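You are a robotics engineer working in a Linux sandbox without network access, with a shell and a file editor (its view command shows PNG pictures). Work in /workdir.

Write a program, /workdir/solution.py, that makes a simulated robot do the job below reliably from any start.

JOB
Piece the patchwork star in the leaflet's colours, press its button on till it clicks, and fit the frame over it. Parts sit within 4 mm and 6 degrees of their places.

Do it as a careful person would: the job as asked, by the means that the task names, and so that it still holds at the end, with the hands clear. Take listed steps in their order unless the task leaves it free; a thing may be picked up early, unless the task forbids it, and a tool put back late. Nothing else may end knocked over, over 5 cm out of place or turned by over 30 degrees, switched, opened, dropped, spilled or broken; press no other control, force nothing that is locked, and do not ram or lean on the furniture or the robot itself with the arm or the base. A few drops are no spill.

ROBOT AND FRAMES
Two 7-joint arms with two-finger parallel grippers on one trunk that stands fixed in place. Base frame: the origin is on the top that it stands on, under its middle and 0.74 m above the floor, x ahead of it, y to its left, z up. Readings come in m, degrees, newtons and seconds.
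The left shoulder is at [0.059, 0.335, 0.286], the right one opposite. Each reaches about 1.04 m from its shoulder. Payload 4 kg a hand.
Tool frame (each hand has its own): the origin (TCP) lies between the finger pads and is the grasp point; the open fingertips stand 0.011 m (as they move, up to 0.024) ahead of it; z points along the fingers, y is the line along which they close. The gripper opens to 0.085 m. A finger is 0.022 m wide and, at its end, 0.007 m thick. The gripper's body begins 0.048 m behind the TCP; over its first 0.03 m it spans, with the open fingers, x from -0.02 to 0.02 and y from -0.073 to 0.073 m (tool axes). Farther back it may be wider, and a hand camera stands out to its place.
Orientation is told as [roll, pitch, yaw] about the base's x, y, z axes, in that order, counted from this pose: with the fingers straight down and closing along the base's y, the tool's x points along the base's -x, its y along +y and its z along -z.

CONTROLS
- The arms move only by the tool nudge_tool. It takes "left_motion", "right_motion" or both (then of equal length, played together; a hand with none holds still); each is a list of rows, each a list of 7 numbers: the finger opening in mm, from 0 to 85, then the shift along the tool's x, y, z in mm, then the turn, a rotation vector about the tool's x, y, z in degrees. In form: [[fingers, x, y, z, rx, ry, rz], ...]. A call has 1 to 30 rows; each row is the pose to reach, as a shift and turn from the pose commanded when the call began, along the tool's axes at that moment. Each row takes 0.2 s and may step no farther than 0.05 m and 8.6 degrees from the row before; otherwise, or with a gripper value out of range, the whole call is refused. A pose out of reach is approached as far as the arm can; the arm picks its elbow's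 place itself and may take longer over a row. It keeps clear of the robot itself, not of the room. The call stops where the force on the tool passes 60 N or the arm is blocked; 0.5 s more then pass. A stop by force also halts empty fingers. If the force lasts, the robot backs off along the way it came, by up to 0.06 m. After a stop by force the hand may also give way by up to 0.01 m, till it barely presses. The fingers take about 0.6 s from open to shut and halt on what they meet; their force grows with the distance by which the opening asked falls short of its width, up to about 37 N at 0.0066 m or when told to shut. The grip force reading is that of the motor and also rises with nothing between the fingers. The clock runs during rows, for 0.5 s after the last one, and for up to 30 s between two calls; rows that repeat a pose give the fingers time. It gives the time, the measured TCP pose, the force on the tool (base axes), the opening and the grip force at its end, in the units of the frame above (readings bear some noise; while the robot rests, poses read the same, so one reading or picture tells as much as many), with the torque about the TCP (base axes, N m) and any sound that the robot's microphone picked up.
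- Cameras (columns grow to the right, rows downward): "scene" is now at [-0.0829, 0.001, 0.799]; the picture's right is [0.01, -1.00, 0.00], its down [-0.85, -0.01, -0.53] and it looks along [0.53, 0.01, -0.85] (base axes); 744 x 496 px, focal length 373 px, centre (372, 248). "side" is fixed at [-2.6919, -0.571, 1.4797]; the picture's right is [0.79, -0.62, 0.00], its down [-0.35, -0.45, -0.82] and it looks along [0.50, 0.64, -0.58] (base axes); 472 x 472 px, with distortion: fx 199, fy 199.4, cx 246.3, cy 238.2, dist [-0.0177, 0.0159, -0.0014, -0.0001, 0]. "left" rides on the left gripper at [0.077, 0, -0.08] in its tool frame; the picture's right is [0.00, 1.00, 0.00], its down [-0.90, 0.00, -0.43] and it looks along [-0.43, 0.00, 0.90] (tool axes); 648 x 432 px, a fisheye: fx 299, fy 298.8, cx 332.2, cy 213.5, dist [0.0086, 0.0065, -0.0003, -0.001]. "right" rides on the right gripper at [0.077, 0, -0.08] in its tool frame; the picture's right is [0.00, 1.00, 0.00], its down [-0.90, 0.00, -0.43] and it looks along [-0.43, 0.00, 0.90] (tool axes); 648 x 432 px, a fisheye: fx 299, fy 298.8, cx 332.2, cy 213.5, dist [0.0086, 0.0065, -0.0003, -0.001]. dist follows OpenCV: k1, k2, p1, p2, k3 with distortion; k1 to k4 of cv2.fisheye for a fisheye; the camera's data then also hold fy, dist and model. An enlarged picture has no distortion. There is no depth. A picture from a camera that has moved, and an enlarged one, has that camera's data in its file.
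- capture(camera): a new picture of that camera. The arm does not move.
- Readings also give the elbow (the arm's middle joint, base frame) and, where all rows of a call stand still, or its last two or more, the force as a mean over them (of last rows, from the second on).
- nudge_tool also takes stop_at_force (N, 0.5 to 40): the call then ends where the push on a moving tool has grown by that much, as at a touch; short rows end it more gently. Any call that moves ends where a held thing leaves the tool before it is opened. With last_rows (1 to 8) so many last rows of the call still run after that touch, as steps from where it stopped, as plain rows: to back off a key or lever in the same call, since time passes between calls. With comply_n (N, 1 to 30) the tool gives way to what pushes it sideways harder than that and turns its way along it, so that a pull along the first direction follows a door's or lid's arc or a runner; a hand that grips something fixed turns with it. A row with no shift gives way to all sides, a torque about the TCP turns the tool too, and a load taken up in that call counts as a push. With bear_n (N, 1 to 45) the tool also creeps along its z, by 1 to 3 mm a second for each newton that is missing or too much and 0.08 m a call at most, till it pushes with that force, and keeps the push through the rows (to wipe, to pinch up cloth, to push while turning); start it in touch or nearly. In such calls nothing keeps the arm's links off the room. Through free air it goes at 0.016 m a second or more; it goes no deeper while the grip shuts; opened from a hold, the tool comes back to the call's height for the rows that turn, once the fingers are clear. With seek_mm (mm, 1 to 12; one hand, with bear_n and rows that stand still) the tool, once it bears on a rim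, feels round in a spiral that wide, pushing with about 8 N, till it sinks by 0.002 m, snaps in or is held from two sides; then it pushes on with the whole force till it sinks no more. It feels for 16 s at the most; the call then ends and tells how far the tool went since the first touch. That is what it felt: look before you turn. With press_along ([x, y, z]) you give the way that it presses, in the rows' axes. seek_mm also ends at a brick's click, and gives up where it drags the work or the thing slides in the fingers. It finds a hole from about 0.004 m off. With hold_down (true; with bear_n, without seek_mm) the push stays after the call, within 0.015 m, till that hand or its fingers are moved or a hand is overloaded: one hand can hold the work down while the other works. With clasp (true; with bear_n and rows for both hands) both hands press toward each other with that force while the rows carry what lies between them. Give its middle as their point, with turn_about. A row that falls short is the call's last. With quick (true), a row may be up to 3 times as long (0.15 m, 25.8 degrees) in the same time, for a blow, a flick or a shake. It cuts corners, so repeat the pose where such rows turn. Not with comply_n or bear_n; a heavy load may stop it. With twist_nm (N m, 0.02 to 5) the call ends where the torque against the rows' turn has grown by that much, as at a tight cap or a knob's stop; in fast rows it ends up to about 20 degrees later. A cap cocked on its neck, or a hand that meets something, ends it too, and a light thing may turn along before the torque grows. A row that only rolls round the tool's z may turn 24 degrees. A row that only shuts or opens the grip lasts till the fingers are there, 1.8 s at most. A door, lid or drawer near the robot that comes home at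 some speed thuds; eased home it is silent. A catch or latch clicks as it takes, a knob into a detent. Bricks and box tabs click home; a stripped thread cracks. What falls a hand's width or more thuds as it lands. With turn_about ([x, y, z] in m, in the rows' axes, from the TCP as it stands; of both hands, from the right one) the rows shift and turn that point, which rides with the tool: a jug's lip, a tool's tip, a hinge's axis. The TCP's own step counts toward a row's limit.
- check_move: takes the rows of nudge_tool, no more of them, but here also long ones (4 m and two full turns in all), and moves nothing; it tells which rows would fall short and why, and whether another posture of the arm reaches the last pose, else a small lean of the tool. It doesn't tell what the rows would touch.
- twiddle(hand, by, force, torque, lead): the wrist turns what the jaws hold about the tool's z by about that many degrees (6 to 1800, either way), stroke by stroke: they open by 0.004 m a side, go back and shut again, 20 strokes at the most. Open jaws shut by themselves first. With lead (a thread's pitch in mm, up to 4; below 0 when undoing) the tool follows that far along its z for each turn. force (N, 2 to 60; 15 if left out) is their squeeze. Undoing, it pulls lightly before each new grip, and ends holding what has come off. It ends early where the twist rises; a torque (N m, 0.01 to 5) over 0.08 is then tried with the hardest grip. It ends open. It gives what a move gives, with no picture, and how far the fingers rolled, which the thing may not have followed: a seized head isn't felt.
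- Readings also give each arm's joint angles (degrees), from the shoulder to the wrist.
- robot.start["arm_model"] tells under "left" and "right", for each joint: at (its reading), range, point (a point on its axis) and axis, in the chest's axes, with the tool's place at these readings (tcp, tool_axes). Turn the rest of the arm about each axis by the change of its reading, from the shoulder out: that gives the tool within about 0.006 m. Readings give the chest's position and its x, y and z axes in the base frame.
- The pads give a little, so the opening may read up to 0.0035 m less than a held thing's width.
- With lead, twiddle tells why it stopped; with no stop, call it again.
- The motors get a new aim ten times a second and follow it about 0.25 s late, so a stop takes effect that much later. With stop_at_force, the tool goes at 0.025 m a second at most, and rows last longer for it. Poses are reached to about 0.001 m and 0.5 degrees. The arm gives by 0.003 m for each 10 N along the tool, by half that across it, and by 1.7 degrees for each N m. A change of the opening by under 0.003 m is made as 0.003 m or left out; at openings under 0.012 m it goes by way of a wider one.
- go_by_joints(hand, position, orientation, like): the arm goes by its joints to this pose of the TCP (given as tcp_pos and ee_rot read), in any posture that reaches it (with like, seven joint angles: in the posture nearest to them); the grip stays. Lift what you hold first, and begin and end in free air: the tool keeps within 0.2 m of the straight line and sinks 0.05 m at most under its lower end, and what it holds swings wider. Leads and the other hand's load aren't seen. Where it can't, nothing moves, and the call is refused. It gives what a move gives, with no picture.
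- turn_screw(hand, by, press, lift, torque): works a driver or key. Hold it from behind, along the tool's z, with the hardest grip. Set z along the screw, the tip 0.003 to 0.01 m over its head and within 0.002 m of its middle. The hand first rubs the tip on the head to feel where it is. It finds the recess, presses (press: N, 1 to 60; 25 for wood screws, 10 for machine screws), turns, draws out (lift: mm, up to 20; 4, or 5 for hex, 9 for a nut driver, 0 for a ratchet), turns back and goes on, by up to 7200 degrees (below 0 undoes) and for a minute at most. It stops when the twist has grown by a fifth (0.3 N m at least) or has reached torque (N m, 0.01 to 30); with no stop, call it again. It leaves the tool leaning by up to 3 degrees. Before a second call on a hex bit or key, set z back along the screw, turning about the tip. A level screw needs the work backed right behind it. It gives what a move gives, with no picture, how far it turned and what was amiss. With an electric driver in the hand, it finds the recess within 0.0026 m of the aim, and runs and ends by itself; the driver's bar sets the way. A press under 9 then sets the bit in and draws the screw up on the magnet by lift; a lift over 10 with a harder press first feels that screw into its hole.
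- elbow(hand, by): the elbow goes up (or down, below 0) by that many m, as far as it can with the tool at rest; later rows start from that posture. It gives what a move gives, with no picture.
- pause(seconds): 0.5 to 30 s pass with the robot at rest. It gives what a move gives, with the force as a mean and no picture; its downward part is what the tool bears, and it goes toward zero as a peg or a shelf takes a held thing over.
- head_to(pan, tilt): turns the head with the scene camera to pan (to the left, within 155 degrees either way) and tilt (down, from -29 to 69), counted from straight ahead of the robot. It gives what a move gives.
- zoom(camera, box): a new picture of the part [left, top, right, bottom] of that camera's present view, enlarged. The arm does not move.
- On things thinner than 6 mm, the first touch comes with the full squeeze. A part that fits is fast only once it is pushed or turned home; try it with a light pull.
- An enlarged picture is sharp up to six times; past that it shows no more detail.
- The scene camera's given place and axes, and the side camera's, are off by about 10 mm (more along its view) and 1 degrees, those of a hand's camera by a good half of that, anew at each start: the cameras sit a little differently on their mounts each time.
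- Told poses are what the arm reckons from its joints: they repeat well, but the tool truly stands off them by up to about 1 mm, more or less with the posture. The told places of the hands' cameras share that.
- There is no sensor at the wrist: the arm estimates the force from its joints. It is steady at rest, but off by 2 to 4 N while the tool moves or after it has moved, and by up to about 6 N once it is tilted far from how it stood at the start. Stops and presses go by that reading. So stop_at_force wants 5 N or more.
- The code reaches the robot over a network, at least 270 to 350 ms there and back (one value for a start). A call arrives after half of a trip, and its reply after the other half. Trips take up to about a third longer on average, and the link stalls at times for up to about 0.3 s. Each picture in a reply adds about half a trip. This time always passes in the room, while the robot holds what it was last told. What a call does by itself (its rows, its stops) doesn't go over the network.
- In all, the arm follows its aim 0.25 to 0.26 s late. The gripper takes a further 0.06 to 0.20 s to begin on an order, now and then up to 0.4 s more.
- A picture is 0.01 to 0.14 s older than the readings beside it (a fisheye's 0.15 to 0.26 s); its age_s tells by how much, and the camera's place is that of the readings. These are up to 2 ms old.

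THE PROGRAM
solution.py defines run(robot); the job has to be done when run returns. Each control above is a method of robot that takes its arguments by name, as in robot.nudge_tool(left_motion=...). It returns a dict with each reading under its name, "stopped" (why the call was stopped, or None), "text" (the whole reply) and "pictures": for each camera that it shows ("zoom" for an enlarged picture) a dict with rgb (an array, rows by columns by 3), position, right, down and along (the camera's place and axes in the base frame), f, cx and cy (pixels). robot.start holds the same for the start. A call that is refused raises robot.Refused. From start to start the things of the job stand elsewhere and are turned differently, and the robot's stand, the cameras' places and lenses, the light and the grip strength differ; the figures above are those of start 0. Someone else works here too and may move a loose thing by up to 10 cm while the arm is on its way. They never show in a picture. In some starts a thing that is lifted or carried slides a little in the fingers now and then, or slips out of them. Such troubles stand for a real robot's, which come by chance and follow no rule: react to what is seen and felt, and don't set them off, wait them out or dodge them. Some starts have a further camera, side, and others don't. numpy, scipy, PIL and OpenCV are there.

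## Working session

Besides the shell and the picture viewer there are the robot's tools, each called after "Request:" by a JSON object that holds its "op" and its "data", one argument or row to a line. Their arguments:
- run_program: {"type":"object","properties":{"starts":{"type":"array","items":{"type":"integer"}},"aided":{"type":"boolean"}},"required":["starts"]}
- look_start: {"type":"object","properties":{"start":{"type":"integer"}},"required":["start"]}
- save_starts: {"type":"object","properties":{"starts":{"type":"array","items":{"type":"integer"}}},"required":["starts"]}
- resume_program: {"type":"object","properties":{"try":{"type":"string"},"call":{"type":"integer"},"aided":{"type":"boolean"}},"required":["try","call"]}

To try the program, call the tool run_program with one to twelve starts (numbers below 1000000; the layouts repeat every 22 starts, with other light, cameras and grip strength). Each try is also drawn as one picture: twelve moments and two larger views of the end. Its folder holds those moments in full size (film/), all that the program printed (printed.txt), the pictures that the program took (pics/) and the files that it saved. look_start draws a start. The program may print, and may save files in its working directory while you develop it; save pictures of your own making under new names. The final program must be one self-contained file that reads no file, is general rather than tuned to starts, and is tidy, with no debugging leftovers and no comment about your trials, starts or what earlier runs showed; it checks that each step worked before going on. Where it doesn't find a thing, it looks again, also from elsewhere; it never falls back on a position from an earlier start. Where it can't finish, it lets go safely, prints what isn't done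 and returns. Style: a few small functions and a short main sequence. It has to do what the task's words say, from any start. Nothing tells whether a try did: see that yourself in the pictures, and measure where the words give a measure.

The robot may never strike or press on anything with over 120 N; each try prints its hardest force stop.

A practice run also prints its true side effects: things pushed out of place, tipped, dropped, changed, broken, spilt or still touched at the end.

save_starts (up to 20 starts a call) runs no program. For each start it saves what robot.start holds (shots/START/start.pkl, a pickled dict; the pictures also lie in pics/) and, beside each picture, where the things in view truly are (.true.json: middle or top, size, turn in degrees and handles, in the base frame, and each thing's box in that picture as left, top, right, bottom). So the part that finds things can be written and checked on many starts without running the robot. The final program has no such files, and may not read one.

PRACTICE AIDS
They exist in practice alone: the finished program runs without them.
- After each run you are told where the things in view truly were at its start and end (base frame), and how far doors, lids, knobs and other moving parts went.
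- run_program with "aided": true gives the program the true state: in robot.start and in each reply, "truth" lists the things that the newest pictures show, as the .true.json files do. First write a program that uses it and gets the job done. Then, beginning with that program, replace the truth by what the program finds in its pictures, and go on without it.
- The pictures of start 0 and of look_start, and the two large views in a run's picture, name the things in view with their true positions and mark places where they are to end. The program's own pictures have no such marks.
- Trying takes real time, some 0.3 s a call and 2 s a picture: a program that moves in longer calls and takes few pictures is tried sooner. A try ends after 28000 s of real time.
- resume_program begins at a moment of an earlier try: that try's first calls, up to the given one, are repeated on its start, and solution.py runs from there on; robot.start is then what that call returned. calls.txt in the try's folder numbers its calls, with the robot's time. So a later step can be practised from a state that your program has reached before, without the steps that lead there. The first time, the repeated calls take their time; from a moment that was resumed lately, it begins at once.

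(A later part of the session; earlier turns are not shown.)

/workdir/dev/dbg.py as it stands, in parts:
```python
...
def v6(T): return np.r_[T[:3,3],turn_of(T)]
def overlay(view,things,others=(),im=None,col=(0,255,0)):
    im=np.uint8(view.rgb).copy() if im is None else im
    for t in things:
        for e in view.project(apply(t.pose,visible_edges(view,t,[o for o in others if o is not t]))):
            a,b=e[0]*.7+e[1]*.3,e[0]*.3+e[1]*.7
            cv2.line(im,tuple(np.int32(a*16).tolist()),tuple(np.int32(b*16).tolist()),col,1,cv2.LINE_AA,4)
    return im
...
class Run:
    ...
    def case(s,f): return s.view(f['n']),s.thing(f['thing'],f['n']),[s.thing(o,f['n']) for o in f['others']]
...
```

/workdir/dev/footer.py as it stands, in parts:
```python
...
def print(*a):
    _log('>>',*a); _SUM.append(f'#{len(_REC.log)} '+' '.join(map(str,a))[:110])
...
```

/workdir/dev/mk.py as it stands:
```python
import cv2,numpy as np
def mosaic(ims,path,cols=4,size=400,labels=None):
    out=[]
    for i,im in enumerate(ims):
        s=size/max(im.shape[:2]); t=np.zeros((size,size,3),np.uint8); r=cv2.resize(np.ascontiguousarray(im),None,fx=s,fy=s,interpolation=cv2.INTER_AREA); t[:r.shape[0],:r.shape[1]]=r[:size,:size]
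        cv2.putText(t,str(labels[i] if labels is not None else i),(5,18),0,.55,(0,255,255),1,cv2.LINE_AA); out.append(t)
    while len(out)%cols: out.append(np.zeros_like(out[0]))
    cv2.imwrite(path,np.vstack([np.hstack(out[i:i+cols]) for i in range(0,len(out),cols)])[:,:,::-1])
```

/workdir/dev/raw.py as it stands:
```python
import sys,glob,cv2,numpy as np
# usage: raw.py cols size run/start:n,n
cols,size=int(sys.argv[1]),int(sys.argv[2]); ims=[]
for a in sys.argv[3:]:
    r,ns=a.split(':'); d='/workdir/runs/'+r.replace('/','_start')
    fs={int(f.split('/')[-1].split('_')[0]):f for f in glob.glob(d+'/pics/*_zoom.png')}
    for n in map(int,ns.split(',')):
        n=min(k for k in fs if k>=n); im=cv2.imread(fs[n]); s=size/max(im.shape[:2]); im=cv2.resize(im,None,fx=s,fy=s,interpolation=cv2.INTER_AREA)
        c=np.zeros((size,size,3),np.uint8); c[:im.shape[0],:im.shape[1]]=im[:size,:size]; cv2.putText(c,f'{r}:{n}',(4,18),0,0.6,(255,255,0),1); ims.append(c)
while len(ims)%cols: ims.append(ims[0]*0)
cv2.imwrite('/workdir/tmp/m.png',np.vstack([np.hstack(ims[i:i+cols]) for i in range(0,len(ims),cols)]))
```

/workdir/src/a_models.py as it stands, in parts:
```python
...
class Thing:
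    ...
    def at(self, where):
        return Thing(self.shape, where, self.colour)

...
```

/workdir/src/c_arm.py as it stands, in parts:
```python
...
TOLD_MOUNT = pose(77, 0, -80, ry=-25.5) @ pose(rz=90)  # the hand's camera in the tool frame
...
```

```bash
cd /workdir; for d in runs/02[5-9]_* runs/03*; do [ -f $d/log.txt ] && echo "$(basename $d) $(grep -m1 'fit measure_tray' $d/log.txt | sed 's/.*s=\([0-9.]*\) \[\([^]]*\)\].*/\2 s=\1/') btn=$(grep -c '== bring brass' $d/log.txt) sl=$(grep -c '== slide' $d/log.txt)"; done | sed 's/_start/\//' | paste - - -; ./show 034/71 1 60 | cut -c1-200 | head -70
```

```text
025/1 477.1 88.0 21.4 s=0.73 btn=0 sl=0	026/41 523.7 -51.4 20.9 s=0.68 btn=1 sl=9	026/42 476.5 89.1 20.8 s=0.74 btn=1 sl=6
026/43 476.9 87.4 21.4 s=0.77 btn=1 sl=6	026/45 477.5 88.4 22.2 s=0.74 btn=1 sl=10	026/46 525.2 49.7 21.4 s=0.72 btn=1 sl=2
026/47 477.0 88.4 21.2 s=0.76 btn=1 sl=7	027/48 476.5 88.8 21.3 s=0.78 btn=0 sl=0	027/49 477.8 88.3 21.2 s=0.79 btn=0 sl=3
027/50 478.0 88.5 21.5 s=0.77 btn=0 sl=1	027/51 477.1 88.3 20.9 s=0.76 btn=1 sl=11	027/52 524.9 50.4 21.3 s=0.74 btn=0 sl=2
027/63  btn=0 sl=0	028/63  btn=0 sl=0	029/52  btn=0 sl=0
030/48 477.0 88.5 21.5 s=0.69 btn=2 sl=3	030/49 477.4 87.8 21.0 s=0.78 btn=2 sl=4	030/50 478.2 88.7 21.3 s=0.78 btn=2 sl=3
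030/51 477.0 88.6 20.8 s=0.74 btn=0 sl=2	030/52 525.0 50.5 21.3 s=0.76 btn=0 sl=11	030/63 525.7 -50.1 20.6 s=0.60 btn=0 sl=1
031/51 477.1 88.3 20.8 s=0.77 btn=2 sl=5	031/52 525.2 50.9 20.7 s=0.75 btn=2 sl=6	031/53 476.4 88.4 21.7 s=0.74 btn=0 sl=1
031/54 477.3 87.5 21.5 s=0.76 btn=2 sl=8	031/55 476.9 89.1 21.7 s=0.52 btn=3 sl=8	031/56 475.4 88.4 19.9 s=0.73 btn=2 sl=11
031/57 477.3 89.0 19.4 s=0.59 btn=2 sl=6	031/63 524.9 -50.5 20.9 s=0.72 btn=2 sl=14	032/53 477.1 88.2 21.7 s=0.82 btn=3 sl=19
032/58 476.9 88.6 20.5 s=0.76 btn=2 sl=1	032/60 476.2 89.4 21.1 s=0.69 btn=3 sl=5	032/61  btn=0 sl=0
032/62 477.8 87.6 21.0 s=0.77 btn=2 sl=5	032/64 477.9 88.5 21.5 s=0.75 btn=2 sl=9	032/65 476.9 89.2 21.0 s=0.76 btn=2 sl=8
032/68 524.7 50.9 21.0 s=0.75 btn=2 sl=6	034/71 476.4 89.6 16.1 s=0.72 btn=9 sl=11	034/75 477.4 88.4 21.1 s=0.77 btn=1 sl=5
034/76 476.4 88.4 21.1 s=0.79 btn=1 sl=3	034/78 477.4 89.7 21.4 s=0.77 btn=1 sl=11	
#1 t6.5 l n29 g85 [433.5 472.1 370.3] [0.1 0.3 -160.1] F [0.8 -0.2 -0.6] gap 85.1 OFF [-0.1 0.5 0.3][0.0 -0.3 -0.1]
#2 t8.6 go_bl n1 g0 [433.6 471.2 369.6] [0.0 -0.2 -160.2] F [-0.3 0.1 -1.2] gap 85.1
#3 t15.3 r n29 g85 [432.8 -470.9 370.3] [-0.3 0.1 160.0] F [0.7 0.2 -0.6] gap 85.1 OFF [0.1 0.1 0.3][0.2 -0.2 0.0]
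#4 t17.5 go_br n1 g0 [432.9 -471.0 369.3] [-0.1 -0.3 160.1] F [2.1 -1.0 0.3] gap 85.1
#5 t19.0 headr n1 g0 [432.9 -471.0 369.2] [-0.1 -0.3 160.1] F [2.0 -0.9 0.3] gap 85.1
#7 t23.5 l n10 g85 [428.4 124.6 267.8] [-0.1 10.0 135.0] F [-0.6 0.7 -0.9] gap 85.1 OFF [1.2 -0.2 -0.0][0.1 -0.1 0.0]
#8 t26.6 l n11 g85 [418.3 50.8 247.7] [0.1 10.0 -149.8] F [-0.5 1.7 0.5] gap 85.1 OFF [0.9 0.8 -0.1][-0.1 -0.0 0.2]
#9 fit find_mount hand fingers s=0.78 [415.0 53.7 228.1] yaw 30.1 tilt 170.2 d [-12.2 -3.9 13.8 0.4 -0.3 -0.0]
#10 t30.3 l n2 g85 [418.3 51.0 247.8] [0.1 10.0 -149.9] F [-0.4 1.7 0.5] gap 85.1 OFF [0.9 1.0 -0.0][-0.1 -0.0 0.1]
#11 fit tray_in wooden tray s=0.79 [477.4 87.8 15.9] yaw 44.9 tilt 0.0 d [0.2 -2.6 -4.1 0.0 0.0 -0.1]
#12 t38.6 l n26 g85 [525.9 112.6 248.1] [-0.1 9.8 30.1] F [-0.9 -1.1 0.6] gap 85.1 OFF [1.3 0.6 0.3][0.0 -0.2 0.1]
#13 fit tray_in wooden tray s=0.83 [478.1 88.5 16.0] yaw 44.9 tilt 0.0 d [0.2 1.3 0.1 0.0 0.0 -0.1]
mount left [1.5 3.4 -14.4] [0.42 0.31 0.18] tray [477.7 88.1 16.1]
#14 t45.1 l n16 g85 [506.3 144.8 237.1] [-0.3 -22.1 135.1] F [-0.9 0.5 -0.1] gap 85.1 OFF [0.2 0.1 1.0][0.3 -0.1 0.1]
#15 == survey
#16 t48.8 l n7 g85 [664.7 311.6 312.1] [-0.1 10.0 135.1] F [1.0 -0.3 -0.7] gap 85.1 OFF [0.7 -0.4 0.1][0.1 -0.1 0.2]
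#18 t52.0 l n8 g85 [458.9 106.3 311.8] [-0.1 10.0 135.1] F [0.3 1.7 0.7] gap 85.1 OFF [0.2 -0.9 -0.2][0.1 -0.1 0.2]
#20 t55.7 l n8 g85 [253.9 -96.5 311.8] [-0.1 10.0 135.2] F [0.3 0.6 0.1] gap 85.1 OFF [0.5 1.1 -0.2][0.1 -0.1 0.3]
#21 fit survey mat mat s=0.68 [502.9 62.4 4.1] yaw 45.0 tilt 0.0 d [-0.4 -1.0 0.0 0.0 0.0 0.1]
#22 t79.1 l n9 g85 [434.2 131.0 184.3] [-0.1 10.0 134.6] F [0.0 -0.4 0.2] gap 85.1 OFF [0.2 -1.0 0.3][0.1 -0.1 -0.3]
#23 fit check_patches wooden tray s=0.79 [477.2 88.4 16.1] yaw 44.9 tilt 0.0 d [-0.3 0.5 0.0 0.0 0.0 -0.0]
#23 == install cream square
#23 == bring cream square
#24 t82.4 l n6 g65 [296.5 47.4 89.0] [-0.1 0.2 135.0] F [1.0 0.4 0.1] gap 65.2 OFF [-0.6 0.1 0.4][-0.1 -0.2 0.0]
#25 fit measure cream square s=0.82 [295.9 50.4 4.1] yaw 45.0 tilt 0.0 d [0.1 -1.3 0.0 0.0 0.0 -0.0]
#26 t84.9 l n2 g65 [295.4 50.4 57.2] [0.0 -0.1 135.0] F [0.8 0.0 -0.3] gap 65.2 OFF [-0.5 -0.0 -0.0][0.1 0.1 0.0]
#27 t87.0 l n6 g65 [295.7 49.7 37.4] [0.0 -0.1 135.0] F [0.1 0.9 0.7] gap 65.2 OFF [-0.2 -0.7 0.2][0.1 0.1 0.0]
#28 t88.7 l n2 g41 [295.7 49.6 37.7] [0.0 0.0 135.0] F [0.1 0.8 0.7] gap 49.3 OFF [-0.2 -0.8 0.5][-0.0 -0.0 0.0]
#29 t91.8 l n11 g41 [476.7 173.3 87.2] [0.0 0.0 135.0] F [-0.5 0.0 -1.1] gap 49.3 OFF [-0.6 -0.3 -0.2][0.0 -0.0 0.1]
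#30 fit measure_load cream square s=0.74 [476.8 174.7 52.7] yaw 44.7 tilt 0.4 d [1.0 0.9 -1.4 0.3 -0.2 -0.3]
#30 fit measure_load cream square s=0.43 [476.9 173.7 54.1] yaw 45.0 tilt 0.0 d [0.4 0.2 -0.0 0.0 0.0 0.0]
#31 fit measure_tray wooden tray s=0.72 [476.4 89.6 16.1] yaw 44.8 tilt 0.0 d [0.3 1.4 0.0 0.0 0.0 -0.1]
#32 t94.6 l n2 g41 [475.8 175.5 75.1] [0.4 0.3 135.0] F [-0.2 -0.4 -1.4] gap 49.3 OFF [0.1 -0.2 -0.0][-0.1 0.3 0.0]
#33 t97.3 l n9 g41 [475.6 174.7 56.2] [-0.1 0.3 135.0] F [-1.9 1.0 9.1] gap 49.3 OFF [-0.1 -1.0 3.7][0.3 -0.1 0.0]
#34 t99.2 l n2 g57 [475.3 174.6 56.2] [-0.1 0.3 135.0] F [-0.2 0.9 1.1] gap 57.1 OFF [-0.4 -1.1 3.7][0.3 -0.1 0.0]
#35 t101.1 l n5 g57 [475.0 175.0 93.1] [0.2 0.6 135.0] F [1.1 1.1 -0.2] gap 57.1 OFF [-0.8 -0.8 -0.0][-0.1 -0.1 0.0]
#36 fit measure cream square s=0.67 [475.9 174.4 16.1] yaw 45.3 tilt 0.0 d [-0.9 0.2 0.0 0.0 0.0 0.5]
#36 == install cream square
#36 == bring cream square
#37 t104.9 l n8 g65 [240.5 -9.5 89.3] [0.1 -0.1 135.0] F [0.6 0.6 -1.1] gap 65.2 OFF [-0.4 -0.5 0.7][0.0 0.1 0.0]
#38 fit measure cream square s=0.80 [239.1 -5.9 4.1] yaw 45.0 tilt 0.0 d [0.8 3.4 0.0 0.0 0.0 -0.0]
#39 t107.5 l n2 g65 [239.2 -5.4 57.7] [0.2 -0.1 135.0] F [0.7 0.3 -0.7] gap 65.2 OFF [0.1 0.5 0.5][-0.1 0.2 0.0]
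#40 t109.8 l n7 g65 [238.8 -6.2 37.1] [0.1 -0.1 135.0] F [0.4 -0.6 1.7] gap 65.2 OFF [-0.3 -0.3 -0.1][0.0 0.1 0.0]
#41 t111.4 l n2 g41 [238.8 -6.4 37.2] [0.2 -0.1 135.0] F [0.3 -0.7 1.7] gap 49.3 OFF [-0.3 -0.5 -0.0][-0.1 0.2 0.0]
#42 t114.1 l n9 g41 [390.9 89.8 87.4] [0.1 0.0 134.9] F [0.0 0.9 -0.3] gap 49.3 OFF [-0.2 -0.1 -0.2][-0.1 0.1 0.1]
#43 fit measure_load cream square s=0.62 [390.0 90.1 53.7] yaw 45.1 tilt 0.5 d [-0.4 0.8 -0.6 0.5 0.0 0.2]
#43 fit measure_load cream square s=0.57 [390.4 89.9 54.1] yaw 45.0 tilt 0.1 d [-0.2 0.5 -0.1 0.0 -0.0 0.1]
#44 fit measure_tray wooden tray s=0.73 [475.8 89.5 16.1] yaw 44.8 tilt 0.0 d [-0.5 0.4 0.0 0.0 0.0 0.1]
#45 t117.1 l n2 g41 [389.5 90.4 75.0] [-0.3 0.3 134.8] F [-0.8 0.0 -0.3] gap 49.3 OFF [0.6 -0.7 0.4][0.0 -0.2 0.1]
#46 t119.8 l n9 g41 [389.7 90.3 56.1] [0.0 0.3 134.8] F [0.6 1.0 9.9] gap 49.3 OFF [0.8 -0.8 3.6][-0.2 -0.0 0.1]
#47 t121.7 l n2 g57 [389.7 90.3 56.1] [0.1 0.3 134.9] F [-0.6 -0.3 0.7] gap 57.1 OFF [0.8 -0.8 3.6][-0.3 0.0 0.2]
#48 t123.8 l n5 g57 [388.7 90.8 93.4] [0.1 0.3 134.9] F [-0.8 -0.3 -2.1] gap 57.1 OFF [-0.2 -0.3 -0.0][-0.3 0.0 0.2]
#49 fit measure cream square s=0.74 [391.1 89.5 16.1] yaw 44.0 tilt 0.0 d [0.3 -0.6 0.0 0.0 0.0 -0.9]
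#49 == install cream square
#49 == bring cream square
#50 t128.0 l n7 g65 [185.3 -64.6 88.6] [0.1 0.3 134.9] F [0.1 -0.9 0.5] gap 65.2 OFF [0.7 0.6 -0.0][-0.3 -0.1 -0.1]
#51 fit measure cream square s=0.76 [182.5 -62.5 4.1] yaw 45.0 tilt 0.0 d [0.4 3.4 0.0 0.0 0.0 -0.0]
#52 t130.5 l n2 g65 [183.2 -62.0 57.0] [-0.2 0.0 134.9] F [-0.5 0.8 1.5] gap 65.2 OFF [0.7 0.5 -0.2][0.1 -0.1 -0.1]
#53 t132.6 l n6 g65 [182.4 -62.6 37.1] [-0.2 0.0 134.9] F [-0.6 0.3 1.0] gap 65.2 OFF [-0.1 -0.1 -0.1][0.1 -0.1 -0.1]
#54 t134.4 l n2 g41 [182.4 -62.9 37.5] [-0.2 0.0 134.9] F [-0.8 0.3 1.3] gap 49.3 OFF [-0.1 -0.4 0.3][0.1 -0.1 -0.1]
#55 t139.0 l n14 g41 [474.3 3.7 87.1] [0.1 -0.1 134.9] F [-0.6 0.0 -0.6] gap 49.3 OFF [-1.2 -0.5 -0.5][0.0 0.1 0.1]
#56 fit measure_load cream square s=0.64 [473.7 4.3 53.6] yaw 44.9 tilt 0.6 d [0.0 0.8 -0.4 0.3 0.3 0.0]
#56 fit measure_load cream square s=0.61 [473.9 4.2 53.8] yaw 44.8 tilt 0.1 d [0.1 0.6 -0.2 -0.0 -0.0 -0.1]
#57 fit measure_tray wooden tray s=0.61 [475.6 89.6 16.1] yaw 45.0 tilt 0.0 d [-0.0 0.1 0.0 0.0 0.0 0.1]
#58 t141.8 l n2 g41 [473.0 5.4 74.2] [0.1 0.0 134.9] F [0.5 -0.8 -0.4] gap 49.3 OFF [-1.1 -0.3 -0.3][0.0 0.2 -0.1]
#59 t144.5 l n9 g41 [473.8 5.6 56.1] [0.4 0.0 134.8] F [-1.7 1.6 9.4] gap 49.3 OFF [-0.3 -0.1 3.7][-0.2 0.4 -0.2]
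#60 t146.5 l n2 g57 [473.7 5.7 56.1] [0.4 0.0 134.8] F [-0.1 -1.2 1.9] gap 57.1 OFF [-0.4 0.0 3.7][-0.2 0.4 -0.2]
```

```bash
cd /workdir; cat src/c_arm.py
```

```text
# ---------------------------------------------------------------- arms

DOWNWARD = np.diag([-1.0, 1.0, -1.0, 1.0])  # the tool's axes at zero roll, pitch and yaw
TOLD_MOUNT = pose(77, 0, -80, ry=-25.5) @ pose(rz=90)  # the hand's camera in the tool frame
SIGHT = pose(77, 0, -80, ry=-10)  # its z axis is the middle of what that camera sees clear of the fingers
OPEN = 85.0
FELL_SHORT = "the arm fell short"


class Trouble(Exception):
    """A step that did not work."""


def tool_pose(position, yaw, lean=0.0):
    """The fingers point down, leaning about their closing line, and the camera looks toward the yaw."""
    return pose(*position, rz=yaw) @ pose(ry=lean) @ DOWNWARD


class Arm:
    """One arm with its gripper and its camera. Its aim is the commanded pose, its pose the measured one."""

    def __init__(self, robot, side):
        self.robot, self.side, self.clicked = robot, side, False
        self.read(robot.start)
        self.aim, self.opening, self.mount, self.calibrated = self.pose, OPEN, TOLD_MOUNT, False
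        model, self.lens = robot.start["arm_model"][side], robot.start["pictures"][side]
        joints = 1000 * np.array([*model["point"][1::2], model["tcp"]])
        self.shoulder = joints[0] + 1000 * np.array(robot.start["chest position"])
        self.upper_arm, self.forearm, self.hand = norm(np.diff(joints, axis=0), axis=1)
        self.mirror = np.sign(self.shoulder[1])
        self.failures = []  # tool poses that were not reached, or at which a grip has missed

    def read(self, reply):
        turn = Rotation.from_euler("xyz", reply[f"{self.side}_ee_rot"], degrees=True).as_matrix()
        self.pose = pose_of(1000 * np.array(reply[f"{self.side}_tcp_pos"]), turn) @ DOWNWARD
        self.gap = 1000 * reply[f"{self.side}_finger_gap"]
        self.joints = reply[f"{self.side}_joint angles"]
        self.force = np.array(reply[f"{self.side}_force"])
        self.clicked |= any(sound in str(reply.get("heard")) for sound in ("snap", "click"))
        return reply["stopped"]

    @property
    def holds(self):
        return self.gap > self.opening + 4

    def strain(self, tool):
        """How near to its limits the arm stands at this pose, with the elbow up: over 1 is out of reach."""
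        reach = tool[:3, 3] - self.hand * tool[:3, 2] - self.shoulder
        span, longest = norm(reach), self.upper_arm + self.forearm - 18
        if not 290 < span < longest:
            return np.inf
        hinge = np.r_[direction(heading(reach) + 90), 0]
        drop = np.arccos((span ** 2 + self.forearm ** 2 - self.upper_arm ** 2) / (2 * span * self.forearm))
        forearm = (np.cos(drop) * reach + np.sin(drop) * np.cross(hinge, reach)) / span
        bend = np.degrees(np.arccos(forearm @ tool[:3, 2]))
        wrist = np.cross(forearm, tool[:3, 2])
        roll = np.degrees(np.arctan2(wrist @ tool[:3, 0], -wrist @ tool[:3, 1]))
        off_other_arm = norm(reach[:2] + [0, 2 * self.shoulder[1]])
        return max((span / longest) ** 3, abs(bend - 65) / 47, abs(roll) / 155, 1.3 - wrist @ hinge / norm(wrist),
                   abs(self.winding(tool) - 180) / 165, abs(tool[:3, 2] @ hinge) / 0.62, 175 / off_other_arm)

    def wariness(self, tool):
        """A cost for each time that a pose like this one has failed."""
        return 0.4 * sum(apart(tool, other) < 50 and norm(turn_of(inv(other) @ tool)) < 40 for other in self.failures)

    def winding(self, tool):
        """The tool's yaw from the arm's own direction, from 0 to 360; the wrist cannot roll through 0."""
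        return (heading(tool[:3, 1]) - 90 - heading(tool[:3, 3] - self.shoulder)) % 360

    def wound(self):
        """The present winding, on that side of 0 or 360 on which the wrist stands."""
        winding = self.winding(self.aim)
        return winding + 360 * round((180 - self.mirror * self.joints[6] - winding) / 360)

    def path(self, goals, stride):
        """Poses a row apart through the goals, rolling the wrist the way that its range allows."""
        here, wound, poses = self.aim, self.wound(), []
        for goal in goals:
            swing = (heading(goal[:3, 3] - self.shoulder) - heading(here[:3, 3] - self.shoulder) + 180) % 360 - 180
            roll = (heading(goal[:3, 1]) - heading(here[:3, 1]) + 180) % 360 - 180
            if abs(roll - swing) > 10:
                roll = self.winding(goal) - wound + swing
            shift, lean = goal[:3, 3] - here[:3, 3], turn_of(inv(pose(rz=roll) @ here) @ goal)
            count = int(max(norm(shift) / stride, np.hypot(roll, norm(lean)) / 7.5)) + 1
            for share in np.arange(1, count + 1) / count:
                axes = pose(rz=share * roll) @ here @ pose(0, 0, 0, *share * lean)
                poses.append(pose_of(here[:3, 3] + share * shift, axes[:3, :3]))
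            here, wound = goal, wound + roll - swing
        return poses

    def move(self, *goals, opening=None, stride=45.0, **options):
        """Goes through the goals and rests at the last; tells why it stopped early, if it did."""
        self.opening = self.opening if opening is None else float(np.clip(opening, 0, OPEN))
        poses, stopped = self.path(goals or [self.aim], stride), None
        poses += poses[-1:]
        while poses and not stopped:
            steps = inv(self.aim) @ poses[:30]
            rows = [[self.opening, *step[:3, 3].tolist(), *turn_of(step).tolist()] for step in steps]
            stopped = self.read(self.robot.nudge_tool(**{f"{self.side}_motion": rows}, **options))
            self.aim, poses = poses[len(rows) - 1], poses[len(rows):]
            miss = inv(self.aim) @ self.pose
            if norm(miss[:3, 3]) > max(5, 1 + norm(self.force)) or norm(turn_of(miss)) > 3:
                stopped = stopped or FELL_SHORT
        if stopped:
            self.aim = self.pose
        return stopped

    def go(self, *goals, **options):
        """A move through free air, which has to arrive. It also mends what a stop left unknown of the aim."""
        stopped = self.move(*goals, **options)
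        if stopped == FELL_SHORT:
            stopped = self.move(*goals[-1:], **options)
        if stopped:
            self.failures += goals[-1:]
            raise Trouble(stopped)
        miss = inv(self.aim) @ self.pose
        self.aim = self.aim @ pose(*0.3 * miss[:3, 3], *0.3 * turn_of(miss))

    def swing(self, tool, posture):
        """Goes by the joints to a tool pose, in about this posture."""
        angles = Rotation.from_matrix((tool @ DOWNWARD)[:3, :3]).as_euler("xyz", degrees=True)
        stopped = self.read(self.robot.go_by_joints(hand=self.side, position=(tool[:3, 3] / 1000).tolist(),
                                                    orientation=angles.tolist(), like=list(map(float, posture))))
        self.aim = self.pose
        if stopped:
            raise Trouble(stopped)

    def park(self, winding=180):
        """Takes the hand out of the way, and the arm into its usual posture with the elbow up."""
        outward = 20 * self.mirror
        beside = tool_pose([*self.shoulder[:2] + 400 * direction(outward), 370], outward + winding)
        if tilt_of(self.aim) > 100:
            self.move(raised(self.aim, max(0, 260 - self.aim[2, 3])), beside)
        with suppress(Trouble, self.robot.Refused):
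            self.swing(beside, [-20, 12, 0, 81, 0, 87, self.mirror * (180 - winding)])

    def face(self, twist, distance):
        """Points the hand across at the other one, from this far off the middle between the arms."""
        self.park(180 + twist)
        middle = pose(self.shoulder[0] + 450, 0, self.shoulder[2] + 215, rx=-90 * self.mirror)
        self.swing(middle @ tool_pose([0, 0, distance], 180 + twist), [0, 26, 0, 97, -89, 90, 35 - self.mirror * twist])

    def look(self, point, radius):
        """An enlarged picture of what lies within the radius of the point."""
        ray, field = apply(inv(self.pose @ self.mount), point), np.array([[-1, -0.8], [1, 0.6]])
        middle = np.clip(ray[:2] / ray[2], *0.7 * field)
        low, high = (np.clip(middle + side * radius / ray[2], *field) for side in (-1, 1))
        rays = np.array([low, (high[0], low[1]), (low[0], high[1]), high])
        slant = norm(rays, axis=1, keepdims=True)
        x, y = (self.lens["f"] * rays * np.arctan(slant) / slant + [self.lens["cx"], self.lens["cy"]]).T
        box = [max(0, int(edge)) for edge in (max(x[::2]), max(y[:2]), min(x[1::2]), min(y[2:]))]
        view = View(self.robot.zoom(camera=self.side, box=box)["pictures"]["zoom"], inv(TOLD_MOUNT) @ self.mount)
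        self.pose = view.pose @ inv(self.mount)
        view.fingers = [Thing(fingers(self.gap), self.pose, "hand")]
        return view

    def find_mount(self):
        """Finds how the camera truly sits on the hand, from where it sees the finger pads."""
        view = self.look(self.pose[:3, 3], self.gap / 2 + 30)
        told = view.fingers.pop()
        guesses = [told.at(told.pose @ pose(x, 0, z)) for x, z in product((-10, 0, 10), range(-18, 19, 9))]
        seen, support = best_fit([view], guesses, (12, 16, 12, 2, 2, 2), passes=(1, 0.5, 0.25, 0.25))
        if support > 0.65:
            self.mount = inv(seen.pose) @ view.pose
        return support > 0.65
```

```bash
cd /workdir; for d in runs/0[1-3]*; do [ -f $d/log.txt ] && grep -h '^mount' $d/log.txt | sed "s/^mount/$(basename $d | sed 's/.*start//')/"; done | awk '!s[$1$2]++' | sed 's/ tray \[[^ ]* [^ ]* / z=/' | sort -k5,5g | paste - - ; cat dev/dbg.py
```

```text
71 left [1.5 3.4 -14.4] [0.42 0.31 0.18] z=16.1]	56 left [3.1 2.2 -14.0] [ 0.23 -0.09 -0.55] z=19.9]
57 left [4.5 5.7 -13.0] [-0.72  0.11 -0.08] z=19.4]	63 right [3.0 0.4 -10.9] [0.45 0.02 0.25] z=20.9]
63 left [2.9 2.3 -10.6] [0.02 0.06 0.23] z=21.1]	4 left [5.4 -0.3 -9.7] [-0.22  0.06 -0.05] z=21.2]
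46 left [2.1 -1.3 -8.7] [ 0.43 -0.24 -0.95] z=21.4]	55 right [5.3 3.6 -8.3] [ 0.13 -0.02 -0.93] z=21.4]
61 left [7.5 -0.7 -7.2] [-0.31  0.02 -0.28] z=20.4]	75 left [3.5 -5.9 -7.0] [-0.31 -0.35 -0.32] z=21.1]
50 right [5.2 -5.6 -6.4] [-0.36 -0.09 -0.05] z=21.1]	76 right [-2.0 5.8 -6.4] [-0.08 -0.02  0.28] z=20.5]
68 right [-0.9 -0.6 -5.4] [-0.32  0.2  -0.3 ] z=21.0]	62 left [-1.1 6.9 -5.1] [ 0.26 -0.11  0.19] z=21.0]
6 left [8.0 -0.2 -5.0] [ 0.42 -0.21 -0.18] z=20.8]	11 left [3.5 -6.5 -4.8] [-0.14 -0.39 -0.61] z=21.2]
42 left [-3.3 -2.4 -4.6] [ 0.14 -0.21 -0.17] z=20.8]	53 right [3.6 -1.0 -4.1] [ 0.11  0.11 -0.48] z=21.3]
1 left [-1.4 -1.1 -4.0] [-0.11  0.11 -0.37] z=21.3]	41 right [3.6 0.6 -3.7] [ 0.31  0.46 -0.12] z=20.9]
48 left [2.6 0.9 -3.2] [-0.25  0.18  0.39] z=21.3]	3 left [4.5 2.5 -3.0] [0.32 0.05 0.3 ] z=21.0]
55 left [-1.0 -1.0 -3.0] [-0.27  0.21 -0.71] z=21.7]	2 right [1.8 -1.8 -2.7] [0.15 0.11 0.18] z=21.4]
54 right [2.5 1.5 -1.9] [ 0.42 -0.07 -0.05] z=21.3]	52 left [-0.3 0.5 -1.6] [ 0.48 -0.31 -0.07] z=21.2]
49 right [-0.1 2.4 -1.5] [ 0.15 -0.11  0.06] z=22.0]	60 right [-0.2 2.2 -1.4] [ 0.27  0.15 -0.1 ] z=21.1]
13 left [-1.6 -3.0 -1.1] [ 0.33 -0.02  0.79] z=20.5]	12 left [4.7 1.7 -0.6] [-0.36 -0.17  0.53] z=21.3]
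76 left [5.4 5.4 -0.2] [ 0.37 -0.64  0.11] z=21.1]	49 left [-4.2 0.8 -0.1] [-0.03  0.3   0.07] z=21.2]
71 right [1.5 0.6 -0.1] [-0.22  0.09  0.26] z=21.6]	5 left [-3.9 0.8 0.5] [0.04 0.54 0.01] z=20.7]
56 right [0.2 -1.7 1.1] [-0.05 -0.36 -0.32] z=21.4]	50 left [-4.9 1.1 1.2] [0.67 0.08 0.16] z=21.5]
54 left [-1.8 -6.4 1.4] [-0.28  0.21  0.54] z=21.5]	68 left [2.2 1.4 1.4] [-0.4  -0.23 -0.22] z=21.0]
14 left [-0.0 -3.4 2.0] [0.19 0.17 0.18] z=21.2]	64 left [-0.8 -3.4 2.3] [-0.07 -0.78  0.02] z=21.5]
64 right [5.6 -5.6 2.3] [0.23 0.22 0.39] z=21.3]	60 left [1.5 2.7 2.8] [-0.03 -0.03 -0.5 ] z=21.1]
45 left [-2.6 -5.4 2.9] [-0.13 -0.37  0.02] z=22.2]	51 left [-1.7 -1.1 2.9] [-0.14  0.31 -0.03] z=20.9]
19 left [2.1 -2.6 3.0] [ 0.39 -0.86  0.13] z=21.2]	51 right [3.9 -3.4 3.1] [ 0.38  0.12 -0.07] z=20.6]
8 right [-9.0 7.2 3.1] [-0.43  0.12  0.49] z=21.1]	41 left [-2.4 -5.0 3.2] [0.23 0.5  0.19] z=21.8]
78 left [-4.1 1.5 3.8] [ 0.18 -0.1   0.12] z=21.4]	2 left [-1.9 2.2 4.0] [-0.15  0.39  0.18] z=20.9]
62 right [-0.4 4.2 4.1] [-0.03 -0.2   0.39] z=21.0]	7 left [0.7 2.6 4.3] [-0.02 -0.16  0.29] z=21.2]
58 left [2.2 1.6 5.2] [-0.12  0.16  0.4 ] z=20.5]	9 left [-2.3 2.9 5.2] [ 0.89 -0.58  0.12] z=21.4]
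10 left [-6.0 -3.0 5.6] [ 0.26 -0.33  0.04] z=20.9]	46 right [-1.4 2.5 5.6] [-0.47 -0.04  0.02] z=21.2]
52 right [-6.2 4.8 6.2] [-0.43  0.15 -0.46] z=21.3]	43 left [-1.1 -0.9 6.4] [ 0.54 -0.28 -0.09] z=21.4]
65 left [3.0 5.8 6.6] [-0.14 -0.08 -0.1 ] z=21.0]	53 left [-10.6 3.5 6.7] [-0.19  0.31 -0.12] z=21.7]
65 right [-0.1 7.4 7.2] [-0.28  0.34  0.61] z=21.3]	48 right [-8.3 -0.7 7.9] [0.06 0.19 0.18] z=21.5]
47 left [-3.4 0.8 9.3] [0.35 0.37 0.41] z=21.2]	8 left [-6.6 -5.1 10.9] [ 0.12 -0.87 -0.14] z=21.2]
0 left [-11.9 0.3 11.6] [ 0.59  0.13 -0.05] z=21.2]	5 right [3.4 0.0 12.3] [ 0.14 -0.18 -0.11] z=21.5]
7 right [-6.3 -1.9 14.8] [-0.   -0.43  0.51] z=21.8]	19 right [-1.5 -1.4 15.2] [ 0.06  0.05 -0.63] z=21.6]
import sys,json,glob,pickle,time,os,re
sys.path.insert(0,'/workdir/dev')
from mk import mosaic
for _f in sorted(glob.glob('/workdir/src/[a-z]_*.py')): exec(compile(open(_f).read(),_f,'exec'))
np.set_printoptions(suppress=True,precision=2,linewidth=170)
def v6(T): return np.r_[T[:3,3],turn_of(T)]
def overlay(view,things,others=(),im=None,col=(0,255,0)):
    im=np.uint8(view.rgb).copy() if im is None else im
    for t in things:
        for e in view.project(apply(t.pose,visible_edges(view,t,[o for o in others if o is not t]))):
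            a,b=e[0]*.7+e[1]*.3,e[0]*.3+e[1]*.7
            cv2.line(im,tuple(np.int32(a*16).tolist()),tuple(np.int32(b*16).tolist()),col,1,cv2.LINE_AA,4)
    return im
SH={s.name:s for s in (SQUARE,TRIANGLE,DIAMOND,BUTTON,FRAME,TRAY,MAT)}; SH['whole']=TRAY
class Run:
    def __init__(s,name):
        s.d=glob.glob(f'/workdir/runs/{name}')[0]; s.name=s.d.split('/')[-1]
        s.start,L,s.fits=pickle.load(open(s.d+'/log.pkl','rb')); s.L=[None]+L
        fs=sorted((f for f in glob.glob(s.d+'/pics/*.png') if '/000_' not in f),key=lambda f:int(f.split('/')[-1].split('_')[0]))
        ns=[n for n in range(1,len(s.L)) for _ in s.L[n][2]['pictures']]; s.files=dict(zip(ns,fs[len(fs)-len(ns):]))
    def view(s,n):
        p=dict(next(iter(s.L[n][2]['pictures'].values()))); p['rgb']=cv2.imread(s.files[n])[:,:,::-1]
        fs=[f for f in s.fits if s.L[f['n']][1].get('camera')==s.L[n][1]['camera']]
        if not fs: return View(p)
        f=min(fs,key=lambda f:abs(f['n']-n)+1000*(f['n']<n)); q=dict(next(iter(s.L[f['n']][2]['pictures'].values()))); q['rgb']=p['rgb']
        return View(p,inv(View(q).pose)@f['view'])
    def gap(s,n):
        side=s.L[n][1]['camera']
        return next((1000*s.L[k][2][side+'_finger_gap'] for k in range(n,0,-1) if side+'_finger_gap' in s.L[k][2]),85.2)
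    def thing(s,t,n): return Thing(fingers(s.gap(n)) if t[0]=='fingers' else SH[t[0]],t[2],t[1])
    def case(s,f): return s.view(f['n']),s.thing(f['thing'],f['n']),[s.thing(o,f['n']) for o in f['others']]
    def shot(s,n):
        fs=[f for f in s.fits if f['n']==n]
        if not fs: return np.uint8(s.view(n).rgb)
        im=None
        for nm in {f['thing'][:2] for f in fs}:
            f=max((f for f in fs if f['thing'][:2]==nm),key=lambda f:f['s']); v,t,o=s.case(f); im=overlay(v,[t.at(f['T'])],o,im)
        return im
    def states(s,name=None): return [x for x in pickle.load(open(s.d+'/states.pkl','rb')) if name in(None,x['name'])]
    def bench(s,st):
        b=Bench.__new__(Bench); b.palette=Palette(); b.palette.counts=pickle.load(open(s.d+'/palette.pkl','rb')); T=lambda t:Thing(SH[t[0]],t[2],t[1])
        b.tray=Thing(TRAY,st['tray'],'wooden'); b.wanted=list(map(T,st['wanted'])); b.laid=[b.wanted[i] for i in st['laid']]; b.loose=list(map(T,st['loose']))
        b.load=st['load'] and T(st['load']); b.mat=Thing(MAT,st['mat'],'mat'); b.doubts=list(st['doubts']); b.arms=[]; b.random=np.random.default_rng(0)
        for d in st['arms']:
            a=Arm.__new__(Arm); a.failures=[]; vars(a).update(d); b.arms.append(a)
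        b.arm=b.arms[st['arm']=='right']; return b
    def fview(s,n,b):
        p=dict(s.L[n][2]['pictures']['zoom']); p['rgb']=cv2.imread(s.files[n])[:,:,::-1]; m=b.arms[s.L[n][1]['camera']=='right'].mount
        v=View(p,inv(TOLD_MOUNT)@m); v.fingers=[Thing(fingers(s.gap(n)),v.pose@inv(m),'hand')]; return v
def runs(pat): return [Run(d.split('/')[-1]) for d in sorted(glob.glob('/workdir/runs/'+pat)) if os.path.exists(d+'/log.pkl')]
```

```bash
cd /workdir; cat > dev/t28.py <<'E'
from dbg import *
ims=[];lb=[]
for r in ['034_start71','031_start57','031_start56','034_start78']:
    R=Run(r); fs=[f for f in R.fits if f['thing'][0]=='fingers']; n=fs[0]['n']; fs=[f for f in fs if f['n']==n]
    v,t,o=R.case(fs[0])
    print(r,v.rgb.shape,v.focal)
    for f in sorted(fs,key=lambda f:-f['s'])[:8]: print('  ',round(f['s'],3),v6(inv(TOLD_MOUNT)@inv(f['T'])@f['view']))
    f=max(fs,key=lambda f:f['s']); ims.append(overlay(v,[t.at(f['T'])])); lb.append(r)
mosaic(ims,'/workdir/tmp/m.png',2,800,lb)
E
./py t28.py
```

```text
034_start71 (648, 648, 3) 475.1
   0.78 [  3.36   4.6  -13.63   0.31   0.33   0.19]
   0.779 [  3.48   4.55 -13.61   0.29   0.28   0.23]
   0.779 [  3.01   4.31 -13.54   0.16   0.45   0.1 ]
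   0.779 [  3.61   4.74 -13.67   0.38   0.24   0.25]
   0.779 [  3.74   4.63 -13.63   0.32   0.19   0.29]
   0.773 [  2.55   4.07 -13.45   0.02   0.62  -0.02]
   0.47 [ 1.77 -0.51 -2.86  0.31  0.76 -0.5 ]
   0.469 [ 1.4  -1.34 -1.16  0.3   0.86 -0.64]
031_start57 (648, 648, 3) 475.1
   0.808 [  5.64   1.7  -13.73  -0.62   0.12  -0.08]
   0.808 [  5.57   1.6  -13.69  -0.67   0.14  -0.1 ]
   0.808 [  5.54   1.82 -13.78  -0.55   0.16  -0.11]
   0.807 [  6.16   1.72 -13.68  -0.63  -0.07   0.05]
   0.806 [  6.     1.93 -13.77  -0.52  -0.01   0.01]
   0.805 [  5.2    1.95 -13.85  -0.47   0.28  -0.19]
   0.803 [  6.68   1.89 -13.71  -0.55  -0.25   0.17]
   0.8 [  4.92   2.34 -14.01  -0.26   0.38  -0.25]
031_start56 (648, 648, 3) 475.1
   0.856 [  2.28   3.15 -13.91   0.2   -0.12  -0.57]
   0.854 [  2.24   3.19 -13.93   0.22  -0.11  -0.58]
   0.854 [  2.27   3.14 -13.92   0.2   -0.12  -0.57]
   0.854 [  2.26   3.19 -13.93   0.22  -0.12  -0.57]
   0.854 [  2.27   3.19 -13.93   0.22  -0.12  -0.57]
   0.854 [  2.28   3.18 -13.93   0.21  -0.12  -0.56]
   0.854 [  2.24   3.26 -13.96   0.26  -0.11  -0.58]
   0.492 [ 2.19 -2.81 -0.89  0.36 -0.03 -0.47]
034_start78 (648, 648, 3) 475.1
   0.879 [ 1.48  1.87  5.2   0.07 -0.09  0.12]
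   0.879 [ 1.39  1.91  5.19  0.1  -0.06  0.09]
   0.879 [ 1.48  1.87  5.2   0.08 -0.09  0.12]
   0.879 [ 1.48  1.88  5.2   0.08 -0.09  0.12]
   0.879 [ 1.41  1.86  5.21  0.07 -0.06  0.1 ]
   0.879 [ 1.42  1.9   5.19  0.1  -0.07  0.1 ]
   0.879 [ 1.48  1.88  5.2   0.08 -0.09  0.12]
   0.879 [ 1.47  1.89  5.2   0.09 -0.09  0.12]
```

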